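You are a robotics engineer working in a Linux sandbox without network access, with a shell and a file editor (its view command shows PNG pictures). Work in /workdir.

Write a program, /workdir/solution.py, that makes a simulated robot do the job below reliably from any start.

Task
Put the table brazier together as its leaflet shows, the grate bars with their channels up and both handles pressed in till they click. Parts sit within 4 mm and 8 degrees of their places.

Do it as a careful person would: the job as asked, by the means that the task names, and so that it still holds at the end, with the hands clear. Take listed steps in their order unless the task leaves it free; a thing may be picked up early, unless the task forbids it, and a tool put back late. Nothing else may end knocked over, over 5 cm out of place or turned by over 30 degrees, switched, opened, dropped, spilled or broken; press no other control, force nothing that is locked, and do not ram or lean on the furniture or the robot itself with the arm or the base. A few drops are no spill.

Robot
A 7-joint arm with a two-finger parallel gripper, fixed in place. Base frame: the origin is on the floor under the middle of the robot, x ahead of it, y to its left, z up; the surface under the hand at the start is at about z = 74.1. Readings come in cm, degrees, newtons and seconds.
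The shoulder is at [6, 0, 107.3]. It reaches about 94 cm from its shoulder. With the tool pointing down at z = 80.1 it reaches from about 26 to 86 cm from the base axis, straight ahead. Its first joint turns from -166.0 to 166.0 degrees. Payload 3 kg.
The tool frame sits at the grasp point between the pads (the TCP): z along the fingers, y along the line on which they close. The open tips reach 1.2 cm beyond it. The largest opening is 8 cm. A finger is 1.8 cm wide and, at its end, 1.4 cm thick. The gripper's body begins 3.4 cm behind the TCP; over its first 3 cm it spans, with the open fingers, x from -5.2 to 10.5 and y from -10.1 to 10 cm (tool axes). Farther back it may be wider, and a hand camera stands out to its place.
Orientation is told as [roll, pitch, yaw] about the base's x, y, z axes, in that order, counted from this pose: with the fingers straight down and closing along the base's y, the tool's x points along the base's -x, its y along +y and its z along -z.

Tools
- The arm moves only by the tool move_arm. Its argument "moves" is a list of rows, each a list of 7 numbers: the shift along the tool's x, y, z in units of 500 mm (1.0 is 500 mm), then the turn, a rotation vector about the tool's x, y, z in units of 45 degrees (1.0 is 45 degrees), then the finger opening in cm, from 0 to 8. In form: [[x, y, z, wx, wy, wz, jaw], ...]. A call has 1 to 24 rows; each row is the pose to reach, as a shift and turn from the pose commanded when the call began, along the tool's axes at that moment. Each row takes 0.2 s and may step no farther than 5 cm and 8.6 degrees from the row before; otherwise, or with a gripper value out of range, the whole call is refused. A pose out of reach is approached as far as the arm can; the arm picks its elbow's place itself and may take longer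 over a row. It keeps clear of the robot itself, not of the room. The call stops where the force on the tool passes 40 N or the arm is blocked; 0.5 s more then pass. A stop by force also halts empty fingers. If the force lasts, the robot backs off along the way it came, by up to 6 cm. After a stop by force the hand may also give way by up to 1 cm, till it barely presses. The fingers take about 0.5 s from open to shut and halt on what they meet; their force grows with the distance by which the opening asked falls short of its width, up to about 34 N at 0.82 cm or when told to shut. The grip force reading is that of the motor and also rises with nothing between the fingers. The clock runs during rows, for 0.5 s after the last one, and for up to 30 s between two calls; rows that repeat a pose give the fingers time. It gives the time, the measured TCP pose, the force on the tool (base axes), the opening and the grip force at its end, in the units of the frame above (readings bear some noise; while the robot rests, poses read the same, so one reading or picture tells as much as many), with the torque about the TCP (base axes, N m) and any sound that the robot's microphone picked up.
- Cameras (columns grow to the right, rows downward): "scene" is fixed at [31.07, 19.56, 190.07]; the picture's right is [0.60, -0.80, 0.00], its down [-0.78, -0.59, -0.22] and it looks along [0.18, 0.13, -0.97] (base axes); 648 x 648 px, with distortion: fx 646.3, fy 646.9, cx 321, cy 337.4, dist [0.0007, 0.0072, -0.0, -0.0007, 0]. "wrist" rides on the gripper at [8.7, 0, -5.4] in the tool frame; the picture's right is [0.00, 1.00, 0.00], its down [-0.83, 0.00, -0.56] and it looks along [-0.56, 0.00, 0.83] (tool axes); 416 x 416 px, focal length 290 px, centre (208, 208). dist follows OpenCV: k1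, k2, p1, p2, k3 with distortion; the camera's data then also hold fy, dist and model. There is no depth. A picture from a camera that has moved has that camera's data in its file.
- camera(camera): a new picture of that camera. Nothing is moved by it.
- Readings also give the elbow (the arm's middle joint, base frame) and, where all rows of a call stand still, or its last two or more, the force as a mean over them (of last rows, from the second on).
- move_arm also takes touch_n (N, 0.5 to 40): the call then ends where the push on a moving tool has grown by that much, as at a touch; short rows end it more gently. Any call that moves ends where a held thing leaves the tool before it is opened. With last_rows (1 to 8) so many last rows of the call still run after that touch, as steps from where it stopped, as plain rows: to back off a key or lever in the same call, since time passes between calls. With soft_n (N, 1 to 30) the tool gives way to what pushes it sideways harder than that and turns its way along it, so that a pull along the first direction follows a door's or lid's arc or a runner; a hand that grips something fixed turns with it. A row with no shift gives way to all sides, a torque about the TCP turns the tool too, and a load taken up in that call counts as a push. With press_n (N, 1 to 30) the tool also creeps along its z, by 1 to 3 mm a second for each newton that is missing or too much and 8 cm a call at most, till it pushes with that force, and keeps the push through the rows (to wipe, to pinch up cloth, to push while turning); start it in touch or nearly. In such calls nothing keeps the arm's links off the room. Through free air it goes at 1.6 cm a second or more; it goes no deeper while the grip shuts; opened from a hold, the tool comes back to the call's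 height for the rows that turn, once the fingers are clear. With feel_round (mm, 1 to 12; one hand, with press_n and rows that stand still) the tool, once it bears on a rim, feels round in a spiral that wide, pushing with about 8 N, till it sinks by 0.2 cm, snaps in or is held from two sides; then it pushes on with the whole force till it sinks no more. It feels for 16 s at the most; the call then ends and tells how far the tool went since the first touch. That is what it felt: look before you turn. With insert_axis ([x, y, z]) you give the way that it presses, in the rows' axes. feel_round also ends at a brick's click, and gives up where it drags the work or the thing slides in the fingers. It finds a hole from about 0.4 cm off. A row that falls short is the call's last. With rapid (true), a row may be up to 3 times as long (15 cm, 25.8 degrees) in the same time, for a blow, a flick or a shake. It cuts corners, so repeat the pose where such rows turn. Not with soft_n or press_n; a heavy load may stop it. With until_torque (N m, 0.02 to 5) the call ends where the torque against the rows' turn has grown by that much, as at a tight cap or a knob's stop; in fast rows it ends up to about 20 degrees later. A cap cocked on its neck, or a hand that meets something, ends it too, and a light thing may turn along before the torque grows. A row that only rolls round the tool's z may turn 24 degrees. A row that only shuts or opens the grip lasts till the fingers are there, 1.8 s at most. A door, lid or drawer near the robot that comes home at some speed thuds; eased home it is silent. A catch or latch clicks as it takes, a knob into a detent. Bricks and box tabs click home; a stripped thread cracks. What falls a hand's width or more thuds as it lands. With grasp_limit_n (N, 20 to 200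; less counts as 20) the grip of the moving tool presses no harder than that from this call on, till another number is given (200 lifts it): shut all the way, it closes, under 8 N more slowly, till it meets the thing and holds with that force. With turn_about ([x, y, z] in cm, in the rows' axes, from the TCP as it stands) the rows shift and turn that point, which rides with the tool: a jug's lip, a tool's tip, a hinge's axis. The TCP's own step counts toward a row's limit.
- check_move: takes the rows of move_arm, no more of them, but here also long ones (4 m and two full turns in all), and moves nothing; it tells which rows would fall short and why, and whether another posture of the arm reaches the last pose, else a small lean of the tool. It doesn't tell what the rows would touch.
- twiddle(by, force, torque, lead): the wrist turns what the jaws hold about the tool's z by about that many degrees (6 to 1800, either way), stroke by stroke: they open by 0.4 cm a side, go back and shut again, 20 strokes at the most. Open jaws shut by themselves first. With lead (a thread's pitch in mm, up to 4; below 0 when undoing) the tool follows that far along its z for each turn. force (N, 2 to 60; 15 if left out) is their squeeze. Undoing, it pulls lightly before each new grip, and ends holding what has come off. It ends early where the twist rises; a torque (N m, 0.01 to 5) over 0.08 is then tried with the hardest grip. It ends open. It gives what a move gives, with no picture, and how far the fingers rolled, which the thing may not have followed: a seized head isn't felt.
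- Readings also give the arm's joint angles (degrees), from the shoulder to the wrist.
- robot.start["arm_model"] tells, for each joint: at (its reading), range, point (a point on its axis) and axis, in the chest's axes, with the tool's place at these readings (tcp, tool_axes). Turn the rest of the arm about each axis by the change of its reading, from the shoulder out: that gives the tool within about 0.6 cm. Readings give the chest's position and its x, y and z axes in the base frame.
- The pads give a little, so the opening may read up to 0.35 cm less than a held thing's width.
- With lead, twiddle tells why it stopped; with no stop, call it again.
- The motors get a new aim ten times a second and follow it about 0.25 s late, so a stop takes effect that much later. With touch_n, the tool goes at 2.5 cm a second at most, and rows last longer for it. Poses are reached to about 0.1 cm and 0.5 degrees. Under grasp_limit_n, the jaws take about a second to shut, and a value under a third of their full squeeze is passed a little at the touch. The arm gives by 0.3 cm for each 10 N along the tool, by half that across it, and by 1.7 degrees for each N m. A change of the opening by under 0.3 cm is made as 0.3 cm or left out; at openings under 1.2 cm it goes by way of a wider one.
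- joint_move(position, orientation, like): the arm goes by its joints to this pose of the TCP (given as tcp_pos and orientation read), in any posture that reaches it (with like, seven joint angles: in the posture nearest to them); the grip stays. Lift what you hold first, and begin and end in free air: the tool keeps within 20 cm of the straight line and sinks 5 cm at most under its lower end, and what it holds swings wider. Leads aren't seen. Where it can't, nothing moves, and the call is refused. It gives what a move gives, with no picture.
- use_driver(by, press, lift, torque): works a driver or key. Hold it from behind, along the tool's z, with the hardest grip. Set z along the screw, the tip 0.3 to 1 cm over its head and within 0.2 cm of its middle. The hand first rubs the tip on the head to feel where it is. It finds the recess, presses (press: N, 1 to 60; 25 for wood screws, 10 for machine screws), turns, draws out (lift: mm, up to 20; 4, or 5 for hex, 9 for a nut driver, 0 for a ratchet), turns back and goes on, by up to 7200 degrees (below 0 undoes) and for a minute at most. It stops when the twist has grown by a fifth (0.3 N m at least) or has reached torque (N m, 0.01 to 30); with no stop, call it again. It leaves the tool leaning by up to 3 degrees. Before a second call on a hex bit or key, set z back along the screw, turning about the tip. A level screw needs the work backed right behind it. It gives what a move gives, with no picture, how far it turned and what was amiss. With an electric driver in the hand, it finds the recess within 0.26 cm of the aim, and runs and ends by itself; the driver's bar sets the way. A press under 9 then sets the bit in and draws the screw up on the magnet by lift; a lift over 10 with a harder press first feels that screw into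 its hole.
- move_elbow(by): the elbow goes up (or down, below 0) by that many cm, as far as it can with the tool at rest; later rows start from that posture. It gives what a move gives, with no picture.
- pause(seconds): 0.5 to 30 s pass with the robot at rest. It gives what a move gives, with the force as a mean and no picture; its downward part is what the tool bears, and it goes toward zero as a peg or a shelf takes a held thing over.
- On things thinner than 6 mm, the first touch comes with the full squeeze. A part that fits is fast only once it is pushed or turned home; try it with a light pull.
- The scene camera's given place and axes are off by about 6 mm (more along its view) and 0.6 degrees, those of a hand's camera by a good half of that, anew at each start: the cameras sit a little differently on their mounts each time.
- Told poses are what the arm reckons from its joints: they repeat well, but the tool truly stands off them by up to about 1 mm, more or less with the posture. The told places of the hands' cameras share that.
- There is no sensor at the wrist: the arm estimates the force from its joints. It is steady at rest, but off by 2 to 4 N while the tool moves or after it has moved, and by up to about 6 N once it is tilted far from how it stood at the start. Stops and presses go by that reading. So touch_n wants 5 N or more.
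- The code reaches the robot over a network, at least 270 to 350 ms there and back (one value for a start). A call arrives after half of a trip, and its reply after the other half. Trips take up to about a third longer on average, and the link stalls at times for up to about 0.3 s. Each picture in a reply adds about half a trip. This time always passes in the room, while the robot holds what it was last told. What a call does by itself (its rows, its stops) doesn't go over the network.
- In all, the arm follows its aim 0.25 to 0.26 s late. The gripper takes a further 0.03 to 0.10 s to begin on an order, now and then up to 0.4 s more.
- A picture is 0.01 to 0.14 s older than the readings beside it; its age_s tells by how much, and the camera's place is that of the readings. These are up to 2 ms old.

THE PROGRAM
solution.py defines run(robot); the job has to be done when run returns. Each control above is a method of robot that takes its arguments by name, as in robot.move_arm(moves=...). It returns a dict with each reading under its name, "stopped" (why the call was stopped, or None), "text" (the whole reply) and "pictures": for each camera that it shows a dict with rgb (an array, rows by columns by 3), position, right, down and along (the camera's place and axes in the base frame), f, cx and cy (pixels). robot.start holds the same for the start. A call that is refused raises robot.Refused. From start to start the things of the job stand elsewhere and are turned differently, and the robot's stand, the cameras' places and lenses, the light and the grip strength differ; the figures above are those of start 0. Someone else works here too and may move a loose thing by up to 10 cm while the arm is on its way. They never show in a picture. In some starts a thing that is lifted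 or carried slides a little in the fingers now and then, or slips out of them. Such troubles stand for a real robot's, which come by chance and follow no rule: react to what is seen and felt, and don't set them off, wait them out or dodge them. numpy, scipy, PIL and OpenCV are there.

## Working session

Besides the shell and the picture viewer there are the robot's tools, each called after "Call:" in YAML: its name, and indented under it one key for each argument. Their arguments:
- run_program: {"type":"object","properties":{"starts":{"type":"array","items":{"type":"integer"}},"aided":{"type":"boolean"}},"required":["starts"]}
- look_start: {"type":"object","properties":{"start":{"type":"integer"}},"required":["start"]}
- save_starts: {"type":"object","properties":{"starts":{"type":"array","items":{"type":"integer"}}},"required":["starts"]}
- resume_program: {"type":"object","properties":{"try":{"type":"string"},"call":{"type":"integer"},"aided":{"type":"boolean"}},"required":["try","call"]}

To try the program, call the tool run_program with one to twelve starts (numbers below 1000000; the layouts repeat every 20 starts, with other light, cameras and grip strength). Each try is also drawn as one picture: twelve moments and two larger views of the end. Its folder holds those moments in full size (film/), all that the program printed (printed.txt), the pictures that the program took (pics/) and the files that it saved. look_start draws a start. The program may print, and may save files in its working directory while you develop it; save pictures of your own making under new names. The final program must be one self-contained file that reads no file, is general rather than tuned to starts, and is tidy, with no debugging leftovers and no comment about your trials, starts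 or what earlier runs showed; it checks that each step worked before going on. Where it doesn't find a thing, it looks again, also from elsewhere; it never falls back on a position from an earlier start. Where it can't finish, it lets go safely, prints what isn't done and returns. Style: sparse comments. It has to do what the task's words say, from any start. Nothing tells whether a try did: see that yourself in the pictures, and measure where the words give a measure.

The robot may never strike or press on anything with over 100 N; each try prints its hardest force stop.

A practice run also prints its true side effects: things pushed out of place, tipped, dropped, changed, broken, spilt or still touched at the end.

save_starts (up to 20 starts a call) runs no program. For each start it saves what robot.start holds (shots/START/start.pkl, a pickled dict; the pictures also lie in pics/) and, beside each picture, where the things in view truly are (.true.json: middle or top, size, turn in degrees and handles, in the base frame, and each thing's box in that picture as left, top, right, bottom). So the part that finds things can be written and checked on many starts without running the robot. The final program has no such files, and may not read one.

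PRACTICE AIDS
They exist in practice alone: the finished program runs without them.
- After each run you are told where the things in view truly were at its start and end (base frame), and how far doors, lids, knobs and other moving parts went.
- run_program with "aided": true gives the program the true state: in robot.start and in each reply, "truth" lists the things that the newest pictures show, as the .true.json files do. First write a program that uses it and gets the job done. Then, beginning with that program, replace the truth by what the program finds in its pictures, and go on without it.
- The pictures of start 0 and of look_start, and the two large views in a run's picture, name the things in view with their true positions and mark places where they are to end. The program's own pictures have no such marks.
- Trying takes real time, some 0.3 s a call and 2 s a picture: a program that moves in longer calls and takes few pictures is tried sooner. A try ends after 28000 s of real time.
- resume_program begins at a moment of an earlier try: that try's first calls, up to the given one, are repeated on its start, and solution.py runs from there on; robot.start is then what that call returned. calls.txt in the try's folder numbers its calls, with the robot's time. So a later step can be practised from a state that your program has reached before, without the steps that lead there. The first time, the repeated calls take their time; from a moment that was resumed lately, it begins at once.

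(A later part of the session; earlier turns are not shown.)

Call:
run_program:
  starts: [42,45,47,49,54,56]
  aided: true

```text
start 42: the program ran to its end; ended at 870 s after 339 calls; force stops 2, the hardest at 56 N; side effects: none; picture: runs/039_start42/film.png
truly, at the start (base frame, cm): brazier pan middle [66.3, 18.7, 78.1], turned -83.0 degrees; grate bar middle [40.8, 49.0, 76.0], turned 1.0 degrees; grate bar middle [44.2, 49.1, 76.0], turned 1.0 degrees; grate bar middle [47.6, 49.1, 76.0], turned 1.0 degrees; grate bar middle [51.0, 49.2, 76.0], turned 1.0 degrees; grate bar middle [54.4, 49.3, 76.0], turned 1.0 degrees; grate bar middle [57.8, 49.4, 76.0], turned 1.0 degrees; grate bar middle [61.2, 49.4, 76.0], turned 1.0 degrees; grate bar middle [64.6, 49.5, 76.0], turned 1.0 degrees; grate bar middle [68.0, 49.6, 76.0], turned 1.0 degrees; grate comb middle [46.9, 15.9, 75.8], turned -86.0 degrees; grate comb middle [50.6, 16.2, 75.8], turned -86.0 degrees; grease gutter middle [42.5, 15.6, 75.0], turned -86.0 degrees; small firebrick middle [51.0, -15.3, 75.1], turned 6.0 degrees; small firebrick middle [58.5, -14.6, 75.1], turned 6.0 degrees; small firebrick middle [66.1, -13.8, 75.1], turned 6.0 degrees
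truly, at the end (base frame, cm): brazier pan middle [66.4, 18.8, 78.1], turned -83.0 degrees; grate bar middle [40.8, 49.0, 76.0], turned 1.0 degrees; grate bar middle [44.2, 49.1, 76.0], turned 1.0 degrees; grate bar middle [47.6, 49.1, 76.0], turned 1.0 degrees; grate bar middle [51.0, 49.2, 76.0], turned 1.0 degrees; grate bar middle [54.4, 49.3, 76.0], turned 1.0 degrees; grate bar middle [57.8, 49.4, 76.0], turned 1.0 degrees; grate bar middle [61.2, 49.4, 76.0], turned 1.0 degrees; grate bar middle [64.6, 49.5, 76.0], turned 1.0 degrees; grate bar middle [68.0, 49.6, 76.0], turned 1.0 degrees; grate comb middle [62.7, 18.4, 83.0], turned -83.0 degrees; grate comb middle [74.5, 19.8, 83.0], turned -83.0 degrees; grease gutter middle [58.4, 17.8, 81.9], turned -83.0 degrees; small firebrick middle [67.4, 28.3, 80.1], turned -83.0 degrees; small firebrick middle [69.8, 9.8, 80.1], turned -83.0 degrees; small firebrick middle [68.2, 22.1, 80.1], turned -83.0 degrees
the brazier is assembled

start 45: the program ran to its end; ended at 617 s after 275 calls; force stops 0; side effects: none; picture: runs/039_start45/film.png
truly, at the start (base frame, cm): brazier pan middle [66.2, 4.1, 78.2], turned -90.0 degrees; grate bar middle [50.8, 34.6, 76.1], turned 12.0 degrees; grate bar middle [54.1, 35.3, 76.1], turned 12.0 degrees; grate bar middle [57.5, 36.0, 76.1], turned 12.0 degrees; grate bar middle [60.8, 36.7, 76.1], turned 12.0 degrees; grate bar middle [64.1, 37.4, 76.1], turned 12.0 degrees; grate bar middle [67.5, 38.2, 76.1], turned 12.0 degrees; grate bar middle [70.8, 38.9, 76.1], turned 12.0 degrees; grate bar middle [74.1, 39.6, 76.1], turned 12.0 degrees; grate bar middle [77.4, 40.3, 76.1], turned 12.0 degrees; grate comb middle [47.0, 4.3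, 75.9], turned -88.0 degrees; grate comb middle [50.8, 4.4, 75.9], turned -88.0 degrees; grease gutter middle [42.6, 4.1, 75.1], turned -88.0 degrees; small firebrick middle [48.7, -30.3, 75.2], turned 2.0 degrees; small firebrick middle [56.3, -30.0, 75.2], turned 2.0 degrees; small firebrick middle [63.9, -29.7, 75.2], turned 2.0 degrees
truly, at the end (base frame, cm): brazier pan middle [66.3, 4.1, 78.2], turned -90.0 degrees; grate bar middle [50.8, 34.6, 76.1], turned 12.0 degrees; grate bar middle [54.1, 35.3, 76.1], turned 12.0 degrees; grate bar middle [57.5, 36.0, 76.1], turned 12.0 degrees; grate bar middle [60.8, 36.7, 76.1], turned 12.0 degrees; grate bar middle [64.1, 37.4, 76.1], turned 12.0 degrees; grate bar middle [67.5, 38.2, 76.1], turned 12.0 degrees; grate bar middle [70.8, 38.9, 76.1], turned 12.0 degrees; grate bar middle [74.1, 39.6, 76.1], turned 12.0 degrees; grate bar middle [77.4, 40.3, 76.1], turned 12.0 degrees; grate comb middle [74.4, 4.2, 83.1], turned -90.0 degrees; grate comb middle [62.6, 4.1, 83.1], turned -90.0 degrees; grease gutter middle [58.3, 4.1, 82.0], turned -90.0 degrees; small firebrick middle [68.4, 13.5, 80.2], turned -90.0 degrees; small firebrick middle [68.5, -5.2, 80.2], turned -90.0 degrees; small firebrick middle [68.5, 7.3, 80.2], turned -90.0 degrees
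the brazier is assembled

start 47: the program ran to its end; ended at 1139 s after 441 calls; force stops 1, the hardest at 40 N; side effects: none; picture: runs/039_start47/film.png
truly, at the start (base frame, cm): brazier pan middle [58.5, 14.6, 79.4], turned -84.0 degrees; grate bar middle [39.9, 47.5, 77.3], turned 6.0 degrees; grate bar middle [43.2, 47.9, 77.3], turned 6.0 degrees; grate bar middle [46.6, 48.2, 77.3], turned 6.0 degrees; grate bar middle [50.0, 48.6, 77.3], turned 6.0 degrees; grate bar middle [53.4, 49.0, 77.3], turned 6.0 degrees; grate bar middle [56.8, 49.3, 77.3], turned 6.0 degrees; grate bar middle [60.1, 49.7, 77.3], turned 6.0 degrees; grate bar middle [63.5, 50.1, 77.3], turned 6.0 degrees; grate bar middle [66.9, 50.4, 77.3], turned 6.0 degrees; grate comb middle [40.6, 14.1, 77.0], turned -84.0 degrees; grate comb middle [44.4, 14.5, 77.0], turned -84.0 degrees; grease gutter middle [36.2, 13.7, 76.2], turned -84.0 degrees; small firebrick middle [41.1, -23.2, 76.3], turned 144.0 degrees; small firebrick middle [50.7, -18.0, 76.3], turned -176.0 degrees; small firebrick middle [58.2, -24.5, 76.3], turned 6.0 degrees
truly, at the end (base frame, cm): brazier pan middle [64.6, 15.4, 79.4], turned -83.0 degrees; grate bar middle [39.9, 47.5, 77.3], turned 6.0 degrees; grate bar middle [43.2, 47.9, 77.3], turned 6.0 degrees; grate bar middle [46.6, 48.2, 77.3], turned 6.0 degrees; grate bar middle [50.0, 48.6, 77.3], turned 6.0 degrees; grate bar middle [53.4, 49.0, 77.3], turned 6.0 degrees; grate bar middle [56.8, 49.3, 77.3], turned 6.0 degrees; grate bar middle [60.1, 49.7, 77.3], turned 6.0 degrees; grate bar middle [63.5, 50.1, 77.3], turned 6.0 degrees; grate bar middle [66.9, 50.4, 77.3], turned 6.0 degrees; grate comb middle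 [48.9, 22.9, 74.7], turned -76.0 degrees; grate comb middle [72.7, 16.3, 84.2], turned 97.0 degrees; grease gutter middle [56.7, 14.4, 83.1], turned -83.0 degrees; small firebrick middle [65.7, 24.8, 81.3], turned 97.0 degrees; small firebrick middle [67.9, 6.4, 81.3], turned 96.0 degrees; small firebrick middle [66.5, 18.7, 81.3], turned -83.0 degrees
not done: comb 2

start 49: the program ran to its end; ended at 661 s after 280 calls; force stops 0; side effects: none; picture: runs/039_start49/film.png
truly, at the start (base frame, cm): brazier pan middle [66.1, -5.7, 79.4], turned -97.0 degrees; grate bar middle [56.3, 29.9, 77.3], turned -14.0 degrees; grate bar middle [59.6, 29.1, 77.3], turned -14.0 degrees; grate bar middle [62.9, 28.3, 77.3], turned -14.0 degrees; grate bar middle [66.2, 27.5, 77.3], turned -14.0 degrees; grate bar middle [69.6, 26.7, 77.3], turned -14.0 degrees; grate bar middle [72.9, 25.9, 77.3], turned -14.0 degrees; grate bar middle [76.2, 25.1, 77.3], turned -14.0 degrees; grate bar middle [79.5, 24.3, 77.3], turned -14.0 degrees; grate bar middle [82.8, 23.5, 77.3], turned -14.0 degrees; grate comb middle [49.0, -3.7, 77.1], turned -97.0 degrees; grate comb middle [52.8, -4.2, 77.1], turned -97.0 degrees; grease gutter middle [41.7, -2.5, 75.8], turned 84.0 degrees; small firebrick middle [42.6, -36.5, 76.4], turned -61.0 degrees; small firebrick middle [52.3, -36.8, 76.4], turned -7.0 degrees; small firebrick middle [59.8, -37.7, 76.4], turned -7.0 degrees
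truly, at the end (base frame, cm): brazier pan middle [66.2, -5.6, 79.4], turned -97.0 degrees; grate bar middle [56.3, 29.9, 77.3], turned -14.0 degrees; grate bar middle [59.6, 29.1, 77.3], turned -14.0 degrees; grate bar middle [62.9, 28.3, 77.3], turned -14.0 degrees; grate bar middle [66.2, 27.5, 77.3], turned -14.0 degrees; grate bar middle [69.6, 26.7, 77.3], turned -14.0 degrees; grate bar middle [72.9, 25.9, 77.3], turned -14.0 degrees; grate bar middle [76.2, 25.1, 77.3], turned -14.0 degrees; grate bar middle [79.5, 24.3, 77.3], turned -14.0 degrees; grate bar middle [82.8, 23.5, 77.3], turned -14.0 degrees; grate comb middle [74.3, -6.6, 84.3], turned -97.0 degrees; grate comb middle [62.5, -5.2, 84.3], turned -97.0 degrees; grease gutter middle [58.3, -4.7, 83.2], turned 83.0 degrees; small firebrick middle [69.5, 3.4, 81.4], turned -97.0 degrees; small firebrick middle [67.3, -15.2, 81.4], turned -97.0 degrees; small firebrick middle [68.9, -2.7, 81.4], turned -97.0 degrees
the brazier is assembled

start 54: the program ran to its end; ended at 839 s after 302 calls; force stops 0; side effects: none; picture: runs/039_start54/film.png
truly, at the start (base frame, cm): brazier pan middle [72.3, 25.8, 79.8], turned -86.0 degrees; grate bar middle [46.2, 58.2, 77.7], turned -2.0 degrees; grate bar middle [49.6, 58.2, 77.7], turned -2.0 degrees; grate bar middle [53.0, 58.1, 77.7], turned -2.0 degrees; grate bar middle [56.4, 58.0, 77.7], turned -2.0 degrees; grate bar middle [59.8, 57.9, 77.7], turned -2.0 degrees; grate bar middle [63.2, 57.8, 77.7], turned -2.0 degrees; grate bar middle [66.6, 57.7, 77.7], turned -2.0 degrees; grate bar middle [70.0, 57.6, 77.7], turned -2.0 degrees; grate bar middle [73.4, 57.5, 77.7], turned -2.0 degrees; grate comb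 middle [52.1, 25.1, 77.5], turned -88.0 degrees; grate comb middle [55.9, 25.3, 77.5], turned -88.0 degrees; grease gutter middle [47.7, 25.0, 76.6], turned -88.0 degrees; small firebrick middle [52.9, -13.6, 76.7], turned 143.0 degrees; small firebrick middle [61.6, -6.8, 76.7], turned 4.0 degrees; small firebrick middle [69.2, -6.2, 76.7], turned 4.0 degrees
truly, at the end (base frame, cm): brazier pan middle [72.3, 25.8, 79.8], turned -86.0 degrees; grate bar middle [46.2, 58.2, 77.7], turned -2.0 degrees; grate bar middle [49.6, 58.2, 77.7], turned -2.0 degrees; grate bar middle [53.0, 58.1, 77.7], turned -2.0 degrees; grate bar middle [56.4, 58.0, 77.7], turned -2.0 degrees; grate bar middle [59.8, 57.9, 77.7], turned -2.0 degrees; grate bar middle [63.2, 57.8, 77.7], turned -2.0 degrees; grate bar middle [66.6, 57.7, 77.7], turned -2.0 degrees; grate bar middle [70.0, 57.6, 77.7], turned -2.0 degrees; grate bar middle [73.4, 57.5, 77.7], turned -2.0 degrees; grate comb middle [52.1, 25.1, 77.5], turned -88.0 degrees; grate comb middle [55.9, 25.3, 77.5], turned -88.0 degrees; grease gutter middle [64.3, 25.3, 84.0], turned -86.0 degrees; small firebrick middle [73.9, 35.3, 81.7], turned 94.0 degrees; small firebrick middle [75.2, 16.6, 81.7], turned -86.0 degrees; small firebrick middle [74.3, 29.1, 81.7], turned -86.0 degrees
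not done: gutter, comb 1, comb 2

start 56: the program ran to its end; ended at 680 s after 289 calls; force stops 0; side effects: none; picture: runs/039_start56/film.png
truly, at the start (base frame, cm): brazier pan middle [57.5, -39.5, 79.6], turned -129.0 degrees; grate bar middle [62.9, -4.1, 77.5], turned -43.0 degrees; grate bar middle [65.4, -6.4, 77.5], turned -43.0 degrees; grate bar middle [67.9, -8.7, 77.5], turned -43.0 degrees; grate bar middle [70.4, -11.0, 77.5], turned -43.0 degrees; grate bar middle [72.8, -13.3, 77.5], turned -43.0 degrees; grate bar middle [75.3, -15.7, 77.5], turned -43.0 degrees; grate bar middle [77.8, -18.0, 77.5], turned -43.0 degrees; grate bar middle [80.3, -20.3, 77.5], turned -43.0 degrees; grate bar middle [82.8, -22.6, 77.5], turned -43.0 degrees; grate comb middle [43.9, -26.4, 77.2], turned -128.0 degrees; grate comb middle [46.9, -28.7, 77.2], turned -128.0 degrees; grease gutter middle [40.4, -23.7, 76.4], turned -128.0 degrees; small firebrick middle [18.8, -51.6, 76.4], turned -90.0 degrees; small firebrick middle [27.6, -62.3, 76.5], turned 133.0 degrees; small firebrick middle [31.7, -66.5, 76.5], turned -49.0 degrees
truly, at the end (base frame, cm): brazier pan middle [57.6, -39.4, 79.6], turned -129.0 degrees; grate bar middle [62.9, -4.1, 77.5], turned -43.0 degrees; grate bar middle [65.4, -6.4, 77.5], turned -43.0 degrees; grate bar middle [67.9, -8.7, 77.5], turned -43.0 degrees; grate bar middle [70.4, -11.0, 77.5], turned -43.0 degrees; grate bar middle [72.8, -13.3, 77.5], turned -43.0 degrees; grate bar middle [75.3, -15.7, 77.5], turned -43.0 degrees; grate bar middle [77.8, -18.0, 77.5], turned -43.0 degrees; grate bar middle [80.3, -20.3, 77.5], turned -43.0 degrees; grate bar middle [82.8, -22.6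, 77.5], turned -43.0 degrees; grate comb middle [63.9, -44.6, 84.4], turned -129.0 degrees; grate comb middle [54.7, -37.1, 84.4], turned -129.0 degrees; grease gutter middle [51.4, -34.5, 83.3], turned -129.0 degrees; small firebrick middle [65.2, -33.6, 81.5], turned -129.0 degrees; small firebrick middle [61.3, -38.4, 81.5], turned 51.0 degrees; small firebrick middle [57.4, -43.2, 81.5], turned -129.0 degrees
the brazier is assembled
```

```bash
cd /workdir; python3 sm.py '039*' x 1300
```

```text
039_start42 (end comb 2 #339) | [pot] #121 the grease pot is not where it was; #121 survey; [comb 1] #190 pull comb [-4.56 -0.33 -0. ] 0.0; #194 survey; #226 thud; #226 DROP comb [ 2. -16. 13.]; #243 found 1.38 [ 0. -17. 2.] 0; #256 FORCE 56 N  2.47 2.48 0.1; #258 the fingers did not get round the comb; #269 unwind; #275 FORCE 40 N  2.47 2.42 0.1; #275 the hand met something on its way; #292 found 1.34 [ 1. -20. 3.] 8; #292 unsure comb True
039_start45 (end comb 2 #275) | [pot] #128 high 0.41; [comb 1] #160 pull comb [-4.97 -0.18 -0. ] 0.0; #164 survey; #196 DROP comb [ 1. -24. 8.]; #213 found 1.48 [ -0. -24. 3.] 0; [comb 2] #239 DROP comb [ 1. -20. 6.]; #256 found 1.5 [ -0. -20. 3.] 0
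039_start47 (end comb 2 #441) | [gutter] #147 DROP gutter [ 5. -8. 12.]; #158 found 1.53 [ 0. -8. 9.] 0 gutter; [comb 1] #158 pull comb [-6.43 -0.65 -0. ] 0.0; #160 FORCE 40 N  0.5 0.48 0.1; #162 survey; #162 unwind; #197 thud', 'stops so far; #197 DROP comb [ 1. -12. 13.]; #214 found 1.12 [ -1. -13. 0.] 88; #214 slide pan 6.5 0.0; #227 pan went [-0.06 6.21 -0. 0. -0. 0.07]; #237 push comb [-1.49 -0.16 0. ] inf 0.0; #258 the fingers did not get round the comb; #294 DROP comb [ 1. 7. 15.]; #304 unwind; #314 found 1.25 [-0. 5. 9.] 88; #321 lay [-14. 2. 10.] 90 lean 0; #345 found 1.12 [-15. 2. 10.] 88; [comb 2] #380 lay [-14. 2. 10.] 90 lean 9; #381 the part slipped out of the fingers; #397 found 1.42 [ -9. -15. 0.] 88; #397 the hand can't get at the comb
039_start49 (end comb 2 #280) | [gutter] #148 slide -0.0,-0.3,1; #153 high 0.34; [comb 1] #165 pull comb [-6.92 0.81 -0. ] 0.0; #169 survey; #205 high 1.02; [comb 2] #226 DROP comb [ 2. -12. 13.]; #236 sign comb -0.06; #236 survey; #267 slide 0.0,-0.3,-0
039_start54 (end gutter #302) | [gutter] #145 slide -0.1,-0.3,3; #146 DROP gutter [ 5. -8. 13.]; #157 found 1.0 [-0. -8. 9.] 30; #162 the fingers did not get round the gutter; #301 TILT gutter 30
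039_start56 (end comb 2 #289) | [brick 3] #75 push firebrick [-3.31 -3.05 0. ] 17.67 24.0; #96 slide 0.0,-0.2,4; [comb 1] #173 pull comb [-4.25 3.29 -0. ] 0.0; #177 survey; #209 DROP comb [ 0. -22. 13.]; #226 found 1.28 [ -1. -23. 4.] 0; [comb 2] #253 DROP comb [ 0. -20. 9.]; #270 found 1.26 [ -1. -20. 3.] 0
```

```bash
cd /workdir && ls && wc -l src/*.py && cat build.py && cat dev/h_comb.py && cat dev/drop.py && cat lg.sh mv.sh
```

```text
build.py
dev
ed.py
geo.py
lg.sh
lst.py
mont.py
mv.sh
o1.txt
o2.txt
pics
runs
shots
show.py
sm.py
solution.py
src
src_v1
src_v2
src_v3
src_v4
src_v5
start0
t1.py
t10.py
t11.py
t12.py
t13.py
t14.py
t15.py
t16.py
t17.py
t18.py
t19.py
t2.py
t20.py
t21.py
t22.py
t23.py
t24.py
t25.py
t26.py
t27.py
t28.py
t29.py
t3.py
t30.py
t31.py
t32.py
t33.py
t34.py
t35.py
t36.py
t37.py
t38.py
t39.py
t4.py
t40.py
t41.py
t42.py
t43.py
t44.py
t45.py
t46.py
t47.py
t5.py
t6.py
t7.py
t8.py
t9.py
v
   188 src/a_geom.py
   131 src/b_parts.py
   331 src/c_view.py
   197 src/d_find.py
   159 src/e_arm.py
   489 src/f_plan.py
   652 src/g_job.py
  2147 total
import glob,sys,re
# build.py dev|final [extra files...]
mode=sys.argv[1]
text=''.join(open(f).read() for f in sorted(glob.glob('/workdir/src/*.py')))
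if mode=='final': text=''.join(l for l in text.splitlines(True) if not l.rstrip().endswith('#dev'))
else:
    text+=open('/workdir/dev/log.py').read()
    for f in sys.argv[2:]:
        if ':' in f:
            import pickle,base64
            d,n=f.split(':');fh=open(glob.glob('/workdir/runs/'+d)[0]+'/states.pkl','rb');S=[]
            while True:
                try: S.append(pickle.load(fh))
                except EOFError: break
            st=[s for s in S if s['n']<=int(n)][-1];print('resume at call',st['n'],'placed',sum(p[2] is not None for p in st['parts']))
            st.setdefault('homes',[p[:2] for p in S[0]['parts']])
            text+='RESUME=%r\n'%base64.b64encode(pickle.dumps(st))
        else: text+=open(f).read()
compile(text,'s','exec')
open('/workdir/solution.py','w').write(text);print(len(text.splitlines()),'lines')
CHANCE = {BRICK: .0, POT: .0, GUTTER: .6, COMB: .7, BAR: .0, HANDLE: .0}
ROWS = 5, 20
del PLACES[8:]

# harness: lets go of the held part somewhere on its way, to practise the recovery
RNG = None
DROPS = {"left": None}
_send, _pick = Arm.send, Job.pick
def pick(self, part, grip):
    global RNG
    DROPS["job"] = self
    RNG = RNG or np.random.default_rng(int(self.robot.start["pictures"]["wrist"]["rgb"].sum()) if self.robot.start.get("pictures") else 1)
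    DROPS["left"] = RNG.integers(*ROWS) if RNG.random() < CHANCE[part.kind] and not part.stray else None
    return _pick(self, part, grip)
def send(self, poses, jaws=None, **options):
    job = DROPS.get("job")
    if job and job.held and DROPS["left"] is not None and not jaws and not options:
        k = DROPS["left"]
        if k < len(poses):
            DROPS["left"] = None
            poses = (list(poses) + [poses[-1]] * 3)[:k + 3]
            _send(self, poses, [self.jaw] * k + [min(8, self.opening + 0.6)] * 3)
            log("NOTE DROP", job.held.kind.name, carry(inv(job.bench.pan.pose), poses[k][:3, 3]).round())
            raise Slip("the part slipped out of the fingers")
        DROPS["left"] -= len(poses)
    elif job and job.held and options: DROPS["left"] = None
    return _send(self, poses, jaws, **options)
Arm.send, Job.pick = send, pick
#!/bin/bash
# lg.sh run from to [m]
f=$(ls -d /workdir/runs/$1)/log.txt
if [ -z "$4" ]; then sed -n "/===== $2/,/===== $3/p" $f | grep -v "mv#\|cand\| pan pan\|TRUTH" | sed 's/  */ /g; s/\[ /[/g' | cut -c1-150
else sed -n "/===== $2/,/===== $3/p" $f | grep -v "cand\|TRUTH" | sed 's/ q \[.*el [0-9]*//; s/  */ /g; s/\[ /[/g; s/the force on the tool changed by as much as was ask.*/touch/' | cut -c1-220; fi
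#!/bin/bash
# mv.sh run from to
awk -v a=$2 -v b=$3 '{ if (match($0,/#[0-9]+/)) n=substr($0,RSTART+1,RLENGTH-1)+0; if (n>=a && n<=b) print }' /workdir/runs/$1/log.txt | grep -v "cand\|TRUTH\|recheck.*False" | sed 's/ q \[.*el [0-9]*//; s/ M \[[^]]*\]//; s/ miss \[[^]]*\]//; s/  */ /g; s/\[ /[/g; s/the force on the tool changed by as much as was ask.*/touch/' | sed "s/{'stops so.*//" | cut -c1-170
```

```bash
cd /workdir && cat src/g_job.py
```

```text
# ---------------------------------------------------------------- the job

# Camera stations in the pan's frame: target, heading, slant and distance.
STATIONS = [((32, -12, 0), 0, 8, 30), ((30, 1, 0), 0, 20, 30), ((7, 0, 7), 0, 25, 22), ((7, 0, 7), -65, 25, 22),
            ((0, -17, 0), 0, 12, 30), ((-7, 0, 7), 0, 25, 22), ((-30, 1, 0), 0, 20, 30), ((-32, -12, 0), 0, 8, 30),
            ((-30, -7, 0), 90, 20, 30), ((-7, 0, 7), 90, 35, 22), ((0, -17, 0), 90, 10, 30), ((7, 0, 7), 90, 5, 22),
            ((30, -7, 0), 90, 20, 30)]
UPRIGHT = [1, 1, 1, 0.01, 0.01, 2]
NUDGES = ((0, 0), (0, 0), (0.12, 0), (-0.12, 0), (0, 0.12), (0, -0.12))


class Job:
    def __init__(self, robot):
        self.robot, self.arm = robot, Arm(robot)
        self.errors = {"scene": np.eye(4), "wrist": np.eye(4)}
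        self.bench = self.held = self.hold = self.pinch = self.taken = self.reviewed = None
        self.clicked, self.doubts, self.tries = set(), [], 0

    # -- moving

    def travel(self, target, jaw=None):
        arm, top = self.arm, self.bench.frame[2, 3] + CEILING
        if abs(arm.reading["joint angles"][2]) > 85 and not self.held and abs(target - arm.aim).max() > 12:
            log("NOTE unwind")  #dev
            arm.unwind(top)
        try:
            self.go_round(target, jaw)
        except Stuck:
            log("NOTE stuck")  #dev
            arm.unwind(top)
            self.go_round(target, jaw)

    def go_round(self, target, jaw):
        """Goes to the target, with a load no higher than it takes to clear everything."""
        arm, bench = self.arm, self.bench
        jaw = arm.jaw if jaw is None or self.held else jaw
        openings = {arm.opening} if self.held or abs(jaw - arm.opening) < 0.5 else {arm.opening, jaw}

        def free(T):
            gaps = [min(bench.room(T, opening, self.held)) for opening in openings]
            if self.held:
                gaps.append(bench.distances(carry(T @ self.hold, self.held.kind.shape.points), self.held).min())
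            return min(gaps) > 1.0

        change = untwist(inv(arm.aim) @ target)
        shares = np.linspace(0, 1, int(np.linalg.norm(change[:3]) / 2 + np.linalg.norm(change[3:]) / 8) + 3)
        low, top = min(arm.aim[2, 3], target[2, 3]), bench.frame[2, 3] + CEILING
        if not self.held and len(shares) > 11:
            low = max(low, top - 8)
        for height in [*np.arange(low, top, 1.5), top]:
            start, end = (above(T, max(0, height - T[2, 3])) for T in (arm.aim, target))
            if all(free(T) for T in between(start, end, shares)):
                break
        start = above(start, min(0, top - start[2, 3]))
        if jaw != arm.jaw and start[2, 3] > arm.aim[2, 3]:
            arm.follow(start)
        way = [T for T, other in ((start, arm.aim), (end, target)) if abs(T[2, 3] - other[2, 3]) > 0.2]
        arm.follow(*way, target, jaw=jaw)

    def within_reach(self, pose):
        excess = wrist_turn(pose) - np.clip(wrist_turn(pose), -140, 140)
        pose = level(pose[:3, 3], -excess) @ shift(*-pose[:3, 3]) @ pose
        for _ in range(40):
            if stretch(pose) > REACH - 2:
                pose = shift(*unit(SHOULDER[:2] - pose[:2, 3])) @ pose
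            elif stretch(pose) < 29:
                pose = shift(*unit(pose[:2, 3] - SHOULDER[:2])) @ pose
            elif min(self.bench.room(pose, 8)) < 1 and pose[2, 3] < self.bench.frame[2, 3] + CEILING - 1:
                pose = above(pose, 1)
            else:
                break
        return pose

    # -- looking

    def look(self):
        picture = self.robot.camera(camera="wrist")["pictures"]["wrist"]
        return View(picture, "wrist", self.errors, self.arm.opening)

    def look_from(self, pose):
        if self.bench:
            self.travel(self.within_reach(pose), 8)
        else:
            self.arm.follow(pose, jaw=8)
        return self.look()

    def look_along(self, part, yaw, aside, height, back=0):
        frame = level(part.centre, yaw)
        aside *= np.sign(frame[:2, 1] @ frame[:2, 3]) * (1 if stretch(frame @ DOWN) < 36 else -1)
        ahead = min(0, 6.5 - part.kind.half[0]) - back
        return self.look_from(frame @ shift(ahead, aside, part.kind.height / 2 + height) @ DOWN)

    def overview(self, heading, offsets=(30, 0, -30)):
        side = 1 if azimuth(self.arm.pose[:3, 3]) > heading else -1
        headings = [heading + side * a for a in offsets]
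        targets = [carry(level([*SHOULDER[:2], BENCH_GUESS], a), [55, 0, 0]) for a in headings]
        return [self.look_from(looking(target, a, 28, 50)) for target, a in zip(targets, headings)]

    def tour(self, stations):
        frame = self.bench.frame
        order = 1 if carry(inv(frame), self.arm.pose[:3, 3])[0] > 0 else -1
        return [self.look_from(looking(carry(frame, target), yaw_of(frame) + 90 + yaw, slant, distance))
                for target, yaw, slant, distance in stations[::order]][::order]

    def circle(self, spot):
        """Pictures of a spot from all the sides that the wrist allows."""
        x, y, _ = carry(inv(self.bench.pan.pose), spot)
        height = 6 if abs(x) < 20 and y > -12 else 1
        target = [*spot[:2], self.bench.frame[2, 3] + height]
        return [self.look_from(looking(target, azimuth(spot) + yaw, slant, 29 - height))
                for yaw, slant in ((-60, 30), (0, 32), (30, 2), (60, 30), (125, 25))]

    # -- keeping track of things

    def prepare(self):
        scene = View(self.robot.start["pictures"]["scene"], "scene", self.errors)
        heading = azimuth(seen_spot(scene, BENCH_GUESS))
        for offsets in ((30, 0, -30), (-45, -15, 15, 45), (70, 55, -55, -70)):
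            wide = self.overview(heading, offsets)
            find_fingers(wide)
            quality, pan = find_pan(wide, BENCH_GUESS)
            log("pan", quality, untwist(pan))  #dev
            if quality > 0.38:
                break
        else:
            raise Mishap("the pan was not found")
        self.bench = Bench(pan, find_leaflets(wide, pan))
        views = self.tour(STATIONS)
        close = [view for view, station in zip(views, STATIONS) if station[0][2]]
        pan = fit(PAN, pan, wide + close, UPRIGHT, spreads=(5, 3))
        pan = calibrate(PAN, pan, wide + close, UPRIGHT, [0.5] * 6)
        log("calibrated", untwist(self.errors["wrist"]), untwist(pan), support(PAN, pan, close))  #dev
        self.bench = Bench(pan, find_leaflets(wide, pan))
        self.take_stock(wide + [view for view in views if view not in close])
        self.bench.homes = [p.pose for p in self.bench.parts if p.kind is BRICK and tilt_of(p.pose) < 4]

    def take_stock(self, views):
        """Adds the missing parts that the pictures show standing on the trays."""
        bench, found = self.bench, []

        def wanted(T):
            x, y, _ = carry(inv(bench.pan.pose), T[:3, 3])
            return (abs(x) > 15.7 or y < -11.5) and bench.before_leaflets(T[:3, 3]) > 1

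        for kind in filter(bench.lacks, KIT):
            frame = above(bench.frame, STANDING.get(kind, TRAY))
            model, screens = Part(kind, frame).model, [(PAN.shape, bench.pan.pose)]
            found += [(q, kind, T) for q, T in find_parts(model, views, frame, KIT[kind], screens, wanted)]
        for _, kind, T in sorted(found, key=first, reverse=True):
            taken = any(max(overlap(kind, T, p.kind, p.pose), overlap(p.kind, p.pose, kind, T)) > 0.3
                        for p in bench.parts)
            if not taken and bench.lacks(kind):
                bench.parts.append(Part(kind, T))
                bench.stands += [Part(STANDS[kind], T)] if kind in STANDS else []
                log("stock", kind.name, _, untwist(inv(bench.frame) @ T)[:3], tilt_of(T))  #dev

    def survey(self):
        """Finds the pan and the parts on the trays anew."""
        log("NOTE survey")  #dev
        bench = self.bench
        views = self.find_pan_again() + self.tour([station for station in STATIONS if not station[0][2]])
        stands, bench.stands, bench.parts = bench.stands, [], [p for p in bench.parts if p.place or p.stray]
        self.take_stock(views)
        bench.keep_stands(stands)
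        if any(map(bench.lacks, KIT)):
            self.find_strays(views + self.tour([station for station in STATIONS if station[0][2]]))

    def review(self, spot):
        """Sees how things lie round a spot where something has happened."""
        bench, known, views = self.bench, list(self.bench.parts), self.circle(spot)
        log_review(self, spot, views)  #dev
        self.reviewed = spot
        self.check_pan(views)
        self.find_strays(views)
        unsure = [part for part in known if not self.recheck(part, views)]
        if unsure:
            bench.parts = [part for part in bench.parts if part not in unsure]
            self.find_strays(views, unsure)
        for part in unsure:
            there = support(part.model.plain(), part.pose, views, bench.screens(part)) > 0.4
            log("NOTE unsure", part.kind.name, there)  #dev
            if there and bench.lacks(part.kind) and bench.can_lie(part):
                bench.parts.append(part)

    def recheck(self, part, views):
        """Follows a part that may have been nudged; false if the pictures leave it in doubt."""
        kind, screens = part.model.plain(), self.bench.screens(part)
        if exposure(kind, part.pose, views, screens) < (2 if part.place else 1.2):
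            return True
        T = fit(kind, part.pose, views, ANY_POSE, screens, (2, 1.3))
        quality = support(kind, T, views, screens)
        seen = quality > (0.5 if part.kind is HANDLE else 0.62)
        change = np.linalg.norm(carry(T, kind.shape.corners) - carry(part.pose, kind.shape.corners), axis=1).mean()
        if seen and change > 0.3:
            part.pose, part.stray = T, part.stray or not part.mounted or tilt_of(T) > 10
            self.examine(part)
        log("  recheck", kind.name, quality, tilt_of(T), part.stray, part.place and part.place.name)  #dev
        return seen

    def find_strays(self, views, unsure=()):
        """Adds the missing parts that the pictures show, however they lie."""
        bench = self.bench
        for kind in KIT:
            while bench.lacks(kind):
                screens = bench.screens(None)
                poses = find_anywhere(kind, views, screens, bench.may_be_part)
                poses += [T for p in unsure if p.kind is kind for T in rolled_fits(kind, p.pose, views, screens)]
                sign, part = self.likeliest(kind, poses, views)
                log("NOTE sign", kind.name, sign)  #dev
                if sign > 0.1:
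                    close = nearest(views, part.pose) if sign > 0.7 else self.circle(part.centre)
                    poses = rolled_fits(kind, part.pose, close, screens)
                    poses += [] if sign > 0.7 else find_anywhere(kind, close, screens, bench.may_be_part)
                    sign, part = self.likeliest(kind, poses, close)
                    part and log_fit("stray", part, part.pose, close, screens, sign)  #dev
                if sign < (0.45 if kind is BAR else 0.3):
                    break
                bench.parts.append(part)
                self.examine(part)
                log("NOTE found", sign, carry(inv(bench.pan.pose), part.centre).round(), round(tilt_of(part.pose)), part.place and part.place.name or "")  #dev

    def examine(self, part):
        """Sees whether a part lies in a place and, from close by, how a stray one is rolled."""
        if part.kind in (COMB, BAR, HANDLE) and part.stray:
            yaw = azimuth(part.centre) + 45
            yaw += wrap(yaw_of(part.pose) - yaw, 180)
            views = [self.look_along(part, yaw, aside, 7, back) for aside, back in ((0, 9), (-4, 0), (4, 0))]
            self.refit(part, views)
        self.bench.assign(part)

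    def likeliest(self, kind, poses, views):
        parts = filter(self.bench.can_lie, (Part(kind, twins(kind, T)[0], stray=True) for T in poses))
        return max(((evidence(kind, p.pose, nearest(views, p.pose), self.bench.screens(p)), p) for p in parts),
                   key=first, default=(0, None))

    def find_pan_again(self):
        pan = self.bench.pan
        wide = self.overview(azimuth(pan.centre))
        if not self.check_pan(wide):
            screens = self.bench.screens(pan)
            tries = [settle(PAN, pan.pose @ turn(z=yaw), wide, grid((11, 0.5), (11, 0.5), 0, 0, 0, (4, 2)),
                            [1, 1, 0.01, 0.01, 0.01, 2], slack=4) for yaw in range(-30, 31, 10)]
            self.bench.move_pan(max(tries, key=first)[1])
            log("NOTE pan refound", max(tries, key=first)[0])  #dev
        return wide

    def check_pan(self, views):
        """Follows the pan, which slides easily; false if the pictures don't show it nearby."""
        pan, sigma = self.bench.pan, [0.03, 0.03, 0.001, 0.001, 0.001, 0.05]
        screens = self.bench.screens(pan)
        T = fit(PAN, pan.pose, views, sigma, screens, (2, 1.3))
        quality = support(PAN, T, views, screens)
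        better, moved = settle(PAN, T, views, grid((1.2, 0.1), (1.2, 0.1), 0, 0, 0, (3, 0.75)), sigma, screens)
        if better > max(quality + 0.06, 0.4):
            quality, T = better, moved
        before = pan.pose  #dev
        if quality > 0.35:
            self.bench.move_pan(T)
        log_fit("pan", pan, before, views, screens, quality)  #dev
        return quality > 0.35

    def refit(self, part, views):
        """Finds a part near its known pose; false if the newest picture doesn't show it there."""
        screens = self.bench.screens(part)
        kind = part.kind.plain() if part.stray or part.place else part.model
        sigma = (1, 1, 0.3, 5, 3, 3) if len(views) > 1 else (1, 1, 0.03, 0.7, 0.2, 3)
        offsets = grid((0.8, 0.1), (0.6, 0.075), 0, 0, 0, (1.5, 0.75))
        before = part.pose  #dev
        part.pose = settle(kind, part.pose, views, offsets, sigma, screens)[1]
        if len(views) > 1 and (part.kind is BAR or part.stray and tilt_of(part.pose) > 20):
            unrolled = part.pose  #dev
            part.pose = true_roll(part.kind, part.pose, views, screens)
            log("NOTE roll" if abs(tilt_of(unrolled) - tilt_of(part.pose)) > 10 else "roll", round(tilt_of(unrolled)), round(tilt_of(part.pose)), *[support(kind.plain(), T, views, screens, 99) for T in (unrolled, part.pose)])  #dev
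        quality = support(kind, part.pose, views[-1:], screens)
        log_fit("refit", part, before, views, screens, quality)  #dev
        return quality > (0.35 if kind.cue else 0.5)

    def check_hold(self):
        """Finds how the part sits in the fingers: it may be askew, or have slid."""
        if not self.arm.squeezes():
            raise Slip("the fingers are empty")
        part, pinch, view = self.held, self.pinch, self.look()
        kind, screens = part.kind.plain(), [(PAN.shape, self.bench.pan.pose)]
        frame = view.tool @ self.hold @ pinch.frame
        askew = np.degrees(np.arcsin((self.hold @ pinch.frame)[1, 2]))
< truncated lines 288-335 >
...   def make_room(self, part, goal, limit):
        if part.mounted:
            return (part.kind is COMB or np.linalg.norm(part.centre - SHOULDER) > 80) and self.pull_tray(part.kind)
        return self.widen_gap(part) or self.push(part, goal, limit) or self.drag(part, goal, limit)

    def widen_gap(self, part):
        """Moves the combs' tray and the pan apart if a part has fallen between them."""
        bench = self.bench
        space = bench.before_leaflets(bench.pan.points).min() - 1
        widened = bench.in_front(part) and not bench.set_back and (
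            self.pull_tray(COMB) or space > 1 and self.slide_pan(min(space, 6.5)))
        if widened:
            self.review(part.centre)
        return widened

    def slide_pan(self, distance):
        bench, shove = self.bench, self.bench.pan_push(distance)
        if shove:
            log("NOTE slide pan", distance, tilt_of(shove[0].tool @ DOWN))  #dev
            start = bench.pan.pose
            short = self.sweep(*shove, force=30) - shove[1]
            bench.move_pan(shift(*short) @ start @ shift(y=distance))
            self.find_pan_again()
            log("NOTE pan went", untwist(inv(start) @ bench.pan.pose))  #dev
            bench.set_back += (inv(start) @ bench.pan.pose)[1, 3]
            bench.set_back *= bench.set_back > 1
            self.reviewed = None
        return bool(shove)

    def push(self, part, goal, limit):
        """Pushes a part to where the hand gets at it; false if the fingers don't get behind it."""
        shove = self.bench.clearing(part, goal, limit, self.bench.pushing)
        if shove:
            move, way = shove
            log("NOTE push", part.kind.name, way, limit, tilt_of(move.tool @ DOWN))  #dev
            gone = self.sweep(move, way + 0.4 * unit(way), force=10)
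            part.pose = shift(*gone - 0.4 * unit(gone)) @ part.pose
            self.review(part.centre)
        return bool(shove)

    def sweep(self, move, way, force):
        """Lowers the fingers behind something and pushes it along; gives the way that they went."""
        arm, gone = self.arm, np.zeros(3)
        self.travel(move.back(4), move.opening)
        if not arm.feel(move.tool, 2.0, 6) or abs(arm.pose - move.tool)[2, 3] < 0.2:
            arm.feel(shift(*way) @ arm.aim, 2.5, force)
            gone = (arm.pose - move.tool)[:3, 3] * [1, 1, 0]
            arm.follow(shift(*-0.4 * unit(way)) @ arm.aim)
        arm.follow(above(arm.aim, 4), pace=1.0)
        return gone

    def drag(self, part, goal, limit):
        """Slides a brick by its top, a little at a time, and no more once its tray comes along."""
        bench, shove = self.bench, self.bench.clearing(part, goal, limit, self.bench.dragging)
        if shove:
            log("NOTE drag", part.kind.name, shove[1], limit)  #dev
            before = np.array([p.centre for p in bench.parts])
            self.rub(shove[0], 3 * unit(shove[1]), 5)
            self.survey()
            shifts = [np.linalg.norm(before - p.centre, axis=1).min() for p in bench.parts if p.kind is HANDLE]
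            bench.may_drag = max(shifts, default=0) < 1
            log("NOTE tray", np.array(shifts))  #dev
        return bool(shove)

    def pull_tray(self, kind):
        pulls = self.bench.pulls[kind]
        shove = len(pulls) < 1 + (kind is BAR) and self.bench.tray_pull(kind)
        if shove:
            log("NOTE pull", kind.name, shove[1], tilt_of(shove[0].tool @ DOWN))  #dev
            pulls.append((shove[0], self.slide_tray(kind, *shove)))
            self.survey()
        return bool(shove)

    def tidy(self):
        """Slides the pan back once the gap is empty, and the emptied trays that were drawn far."""
        bench = self.bench
        if any(map(bench.in_front, bench.parts)):
            return
        if bench.set_back:
            self.slide_pan(-bench.set_back)
        for kind, pulls in bench.pulls.items():
            way = sum(gone for _, gone in pulls)
            if np.linalg.norm(way) > 4.4 and not any(place.kind is kind for place in self.undone()):
                move, gone = pulls[-1]
                move.tool = shift(*gone) @ move.tool
                pulls.clear()
                self.slide_tray(kind, move, unit(way) - way)

    def slide_tray(self, kind, move, way):
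        gone = self.rub(move, way, 12)
        for stand in (s for s in self.bench.stands if s.kind is STANDS[kind]):
            stand.pose = shift(*gone) @ stand.pose
        return gone

    def rub(self, move, way, force):
        arm = self.arm
        self.travel(move.back(4), move.opening)
        arm.feel(move.back(-0.7), 1.5, 6)
        gone = arm.rub(way, force) if abs(arm.pose - move.tool)[2, 3] < 0.4 else 0 * way
        with contextlib.suppress(Upset):
            arm.follow(above(arm.aim, 4), pace=1.0)
        return gone

    def approach(self, part, grip):
        move = self.bench.easiest(self.bench.picks(part, grip), part)[1]
        if move is None:
            raise Mishap(f"the {part.kind.name} can't be taken as planned")
        log("   lean", tilt_of(move.tool @ DOWN), "wrist", wrist_turn(move.tool), stretch(move.tool), move.opening, np.array(self.bench.room(move.tool, move.opening, part)))  #dev
        return move

    def aim_at(self, part, grip):
        """Finds a part on its tray exactly, from two sides."""
        views = [self.look_along(part, heading_of(self.approach(part, grip).tool), 4, 8)]
        if self.refit(part, views):
            move = self.approach(part, grip)
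            self.travel(move.back(grip.pinch.depth + 2), max(move.opening, 4))
            if self.refit(part, views + [self.look()]):
                part.stray = part.kind is BAR and tilt_of(part.pose) > 15
                return
        self.bench.parts.remove(part)
        raise Mishap(f"the {part.kind.name} is not where it was")

    def pick(self, part, grip):
        arm, pinch = self.arm, grip.pinch
        if not part.stray:
            self.aim_at(part, grip)
        move = self.approach(part, grip)
        if part.stray or abs(untwist(inv(arm.aim) @ move.tool)[3:]).max() > 8:
            self.travel(move.back(pinch.depth + 2), move.opening)
        arm.follow(move.back(pinch.depth + 0.5), jaw=move.opening)
        spare = max(0.3, (grip.bite - 0.6 * pinch.depth) * part.stray)
        thin = pinch.depth < 0.6
        if not arm.feel(move.back(-0.3 * thin), 2.0, 7) or (arm.pose - move.tool)[:3, 3] @ move.way < spare:
            if thin:
                arm.ease()
            arm.grip(0)
        if not (arm.squeezes() and pinch.width - 0.3 < arm.opening < max(pinch.width + 0.2, move.opening - 0.3)):
            self.bench.failed.append(move.tool)
            arm.grip(move.opening)
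            arm.follow(move.back(pinch.depth + 1.5), pace=1.0)
            raise Upset(f"the fingers did not get round the {part.kind.name}")
        self.held, self.pinch, self.hold = part, pinch, pinch.centred(inv(arm.pose) @ move.pose)
        self.taken, self.tries = move, 2 * grip.direct
        aside = self.bench.way_out(part, move)
        if aside.any():
            log("NOTE way out", aside)  #dev
            arm.follow(above(arm.aim, 0.5), shift(*aside) @ above(arm.aim, 0.5), pace=0.7)
        arm.follow(above(arm.aim, 3), pace=0.7)
        if abs((self.hold @ pinch.frame)[1, 2]) > 0.06 or part.stray:
            self.check_hold()

    # -- putting

    def put(self, place):
        arm, bench, part = self.arm, self.bench, self.held
        kind, depth = part.kind, HANDLING[part.kind].seat
        move = bench.easiest(bench.puts(part, bench.pan.pose @ place.pose, self.hold, self.pinch), part)[1]
        if move is None:
            raise Mishap(f"the {kind.name} can't be set down as it is held")
        seat = inv(bench.pan.pose) @ move.pose
        log("put", untwist(inv(place.pose) @ seat), np.array(bench.room(move.tool, move.opening, part)), stretch(move.tool), wrist_turn(move.tool))  #dev
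        hover = RIM - BOARD if kind is POT else depth + 1.3
        self.travel(above(move.tool, hover))
        arm.heard = ""
        slack = {HANDLE: 1.5, BRICK: 0.2}.get(kind, 0.3)
        for attempt, nudge in enumerate(NUDGES):
            if not self.check_pan([self.check_hold()]) and self.tries:
                self.find_pan_again()
                raise Mishap("the pan was not where it had been")
            tool = bench.pan.pose @ seat @ shift(*nudge) @ inv(self.hold)
            arm.follow(above(tool, depth + 0.7), pace=1.5)
            arm.follow(above(tool, depth + 0.3))
            arm.feel(above(tool, -0.2), 1.2, 6)
            log("seated", arm.pose[2, 3] - tool[2, 3], arm.force)  #dev
            if arm.pose[2, 3] > tool[2, 3] + slack and (kind is POT or attempt) and kind is not BAR:
                arm.wriggle()
                log("seated", arm.pose[2, 3] - tool[2, 3], arm.force, "wriggled")  #dev
            if arm.pose[2, 3] < tool[2, 3] + slack:
                part.pose, part.stray = bench.pan.pose @ place.pose, True
                return self.let_go(move.way, 0.25 if kind in (BAR, BRICK, GUTTER) else 0.4)
            arm.follow(above(tool, hover), pace=1.0)
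        raise Upset(f"the {kind.name} does not go in")

    def let_go(self, way, play):
        arm, self.held = self.arm, None
        arm.ease()
        arm.grip(max(self.pinch.width, arm.opening) + play)
        arm.follow(shift(*max(2.5, self.pinch.depth + 1) * way) @ arm.aim, pace=0.6)

    def press(self, part):
        """Presses a handle with the shut fingers till it clicks."""
        arm = self.arm

        def clicked():
            return "snap" in arm.heard or "click" in arm.heard

        for spot in (0, 3, -3):
            tool = level(carry(part.pose, [spot, 0, HANDLE.height + 1.2]), heading_of(arm.aim)) @ DOWN
            self.travel(above(tool, 2.5), 0.0)
            arm.feel(above(tool, -1), 1.2, 6)
            for _ in range(10):
                if arm.force[2] < 27:
                    arm.send([above(arm.aim, -0.1), above(arm.aim, -0.2)], press_n=30)
            if not clicked():
                arm.send([above(arm.aim, -0.1 * step) for step in range(1, 16)])
            log("pressed", arm.pose[2, 3] - tool[2, 3], arm.force, arm.heard)  #dev
            arm.follow(above(tool, 3), pace=1.0)
            if clicked():
                return
        raise Upset("the handle did not click")

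    def check_place(self, part):
        """Looks from two sides whether a part sits in its place, and its neighbours still do."""
        bench, kind = self.bench, part.kind
        heading = yaw_of(bench.frame) + 90 if kind is POT else heading_of(self.arm.aim)
        views = [self.look_along(part, heading, aside, 6.5) for aside in (-3.5, 3.5)]
        self.check_pan(views)
        beside = [p for p in bench.others(part) if p.kind is kind and np.linalg.norm(p.centre - part.centre) < 7]
        for other in [part] + beside:
            place, before = other.place, other.pose
            seen = self.refit(other, views)
            log("placed", kind.name, seen, untwist(inv(before) @ other.pose))  #dev
            if not (seen and bench.assign(other)):
                other.place, other.pose = place, before
                raise Upset(f"a {kind.name} does not sit right")

    def lay_down(self):
        """Lays what is held aside, as upright as the hand can, or else back where it was."""
        arm, bench, part = self.arm, self.bench, self.held
        rests = bench.rests(part, bench.pan.pose @ self.undone()[0].pose)
        move = bench.easiest(bench.lays(rests, self.hold, self.pinch), part)[1] or self.taken
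        log("NOTE lay", carry(inv(bench.pan.pose), move.pose[:3, 3]).round(), round(tilt_of(move.pose)), "lean", round(tilt_of(move.tool @ DOWN)))  #dev
        bench.failed.append(move.tool)
        self.travel(above(move.tool, 3))
        self.check_hold()
        arm.feel(move.pose @ inv(self.hold), 2.0, 6)
        bench.parts.remove(part)
        self.doubts.append(carry(move.pose, part.kind.middle))
        self.let_go(move.way, 0.6)

    # -- the whole

    def undone(self):
        return [place for place in PLACES if not (self.bench and self.bench.occupant(place))
                or place.kind is HANDLE and place not in self.clicked]

    def fill(self, place):
        bench, kind = self.bench, place.kind
        log("=====", place.name)  #dev
        if not self.held and not bench.occupant(place):
            part, grip = self.choose(place)
            if part.stray and (self.reviewed is None or np.linalg.norm((part.centre - self.reviewed)[:2]) > 8):
                return self.review(part.centre)
            self.reviewed = None
            self.pick(part, grip)
        part = self.held or bench.occupant(place)
        if self.held:
            self.tries -= 1
            if self.tries < 0:
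                return self.lay_down()
            self.put(place)
        if kind is HANDLE:
            self.press(part)
            self.clicked.add(place)
        self.check_place(part)

    def step(self):
        if self.held:
            self.check_hold()
            return self.fill(self.undone()[0])
        if self.doubts:
            return self.review(self.doubts.pop())
        if any(map(self.bench.lacks, KIT)):
            self.survey()
        self.tidy()
        for place in self.undone()[:1]:
            self.fill(place)

    def assemble(self):
        self.prepare()
        steps = collections.Counter()
        while (self.undone() or self.doubts) and steps[len(self.undone())] < 20:
            steps[len(self.undone())] += 1
            save_state(self)  #dev
            try:
                self.step()
            except Mishap as mishap:
                print(f"trying again: {mishap}")
                log("MISHAP", mishap)  #dev
                if isinstance(mishap, Upset):
                    self.doubts = [self.arm.pose[:3, 3]]
                else:
                    steps[len(self.undone())] += 2
                if isinstance(mishap, Slip) and self.held:
                    self.bench.parts.remove(self.held)
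                    self.held = None

    def withdraw(self):
        """Lays down what is still held, and takes the hand away from the work."""
        if self.held:
            self.lay_down()
        if self.bench:
            heading = azimuth(self.bench.pan.centre)
            self.travel(level([*SHOULDER[:2], self.bench.frame[2, 3] + CEILING], heading) @ shift(40) @ DOWN, 8)


def run(robot):
    robot = Spy(robot)  #dev
    job = Job(robot)
    job.prepare = (lambda: 0) if restore(job) else job.prepare  #dev
    for stage in (job.assemble, job.withdraw):
        try:
            stage()
        except (Mishap, robot.Refused) as problem:
            print(f"stopped: {problem}")
        log_truth(job)  #dev
    left = ", ".join(place.name for place in job.undone())
    print(f"not done: {left}" if left else "the brazier is assembled")
```

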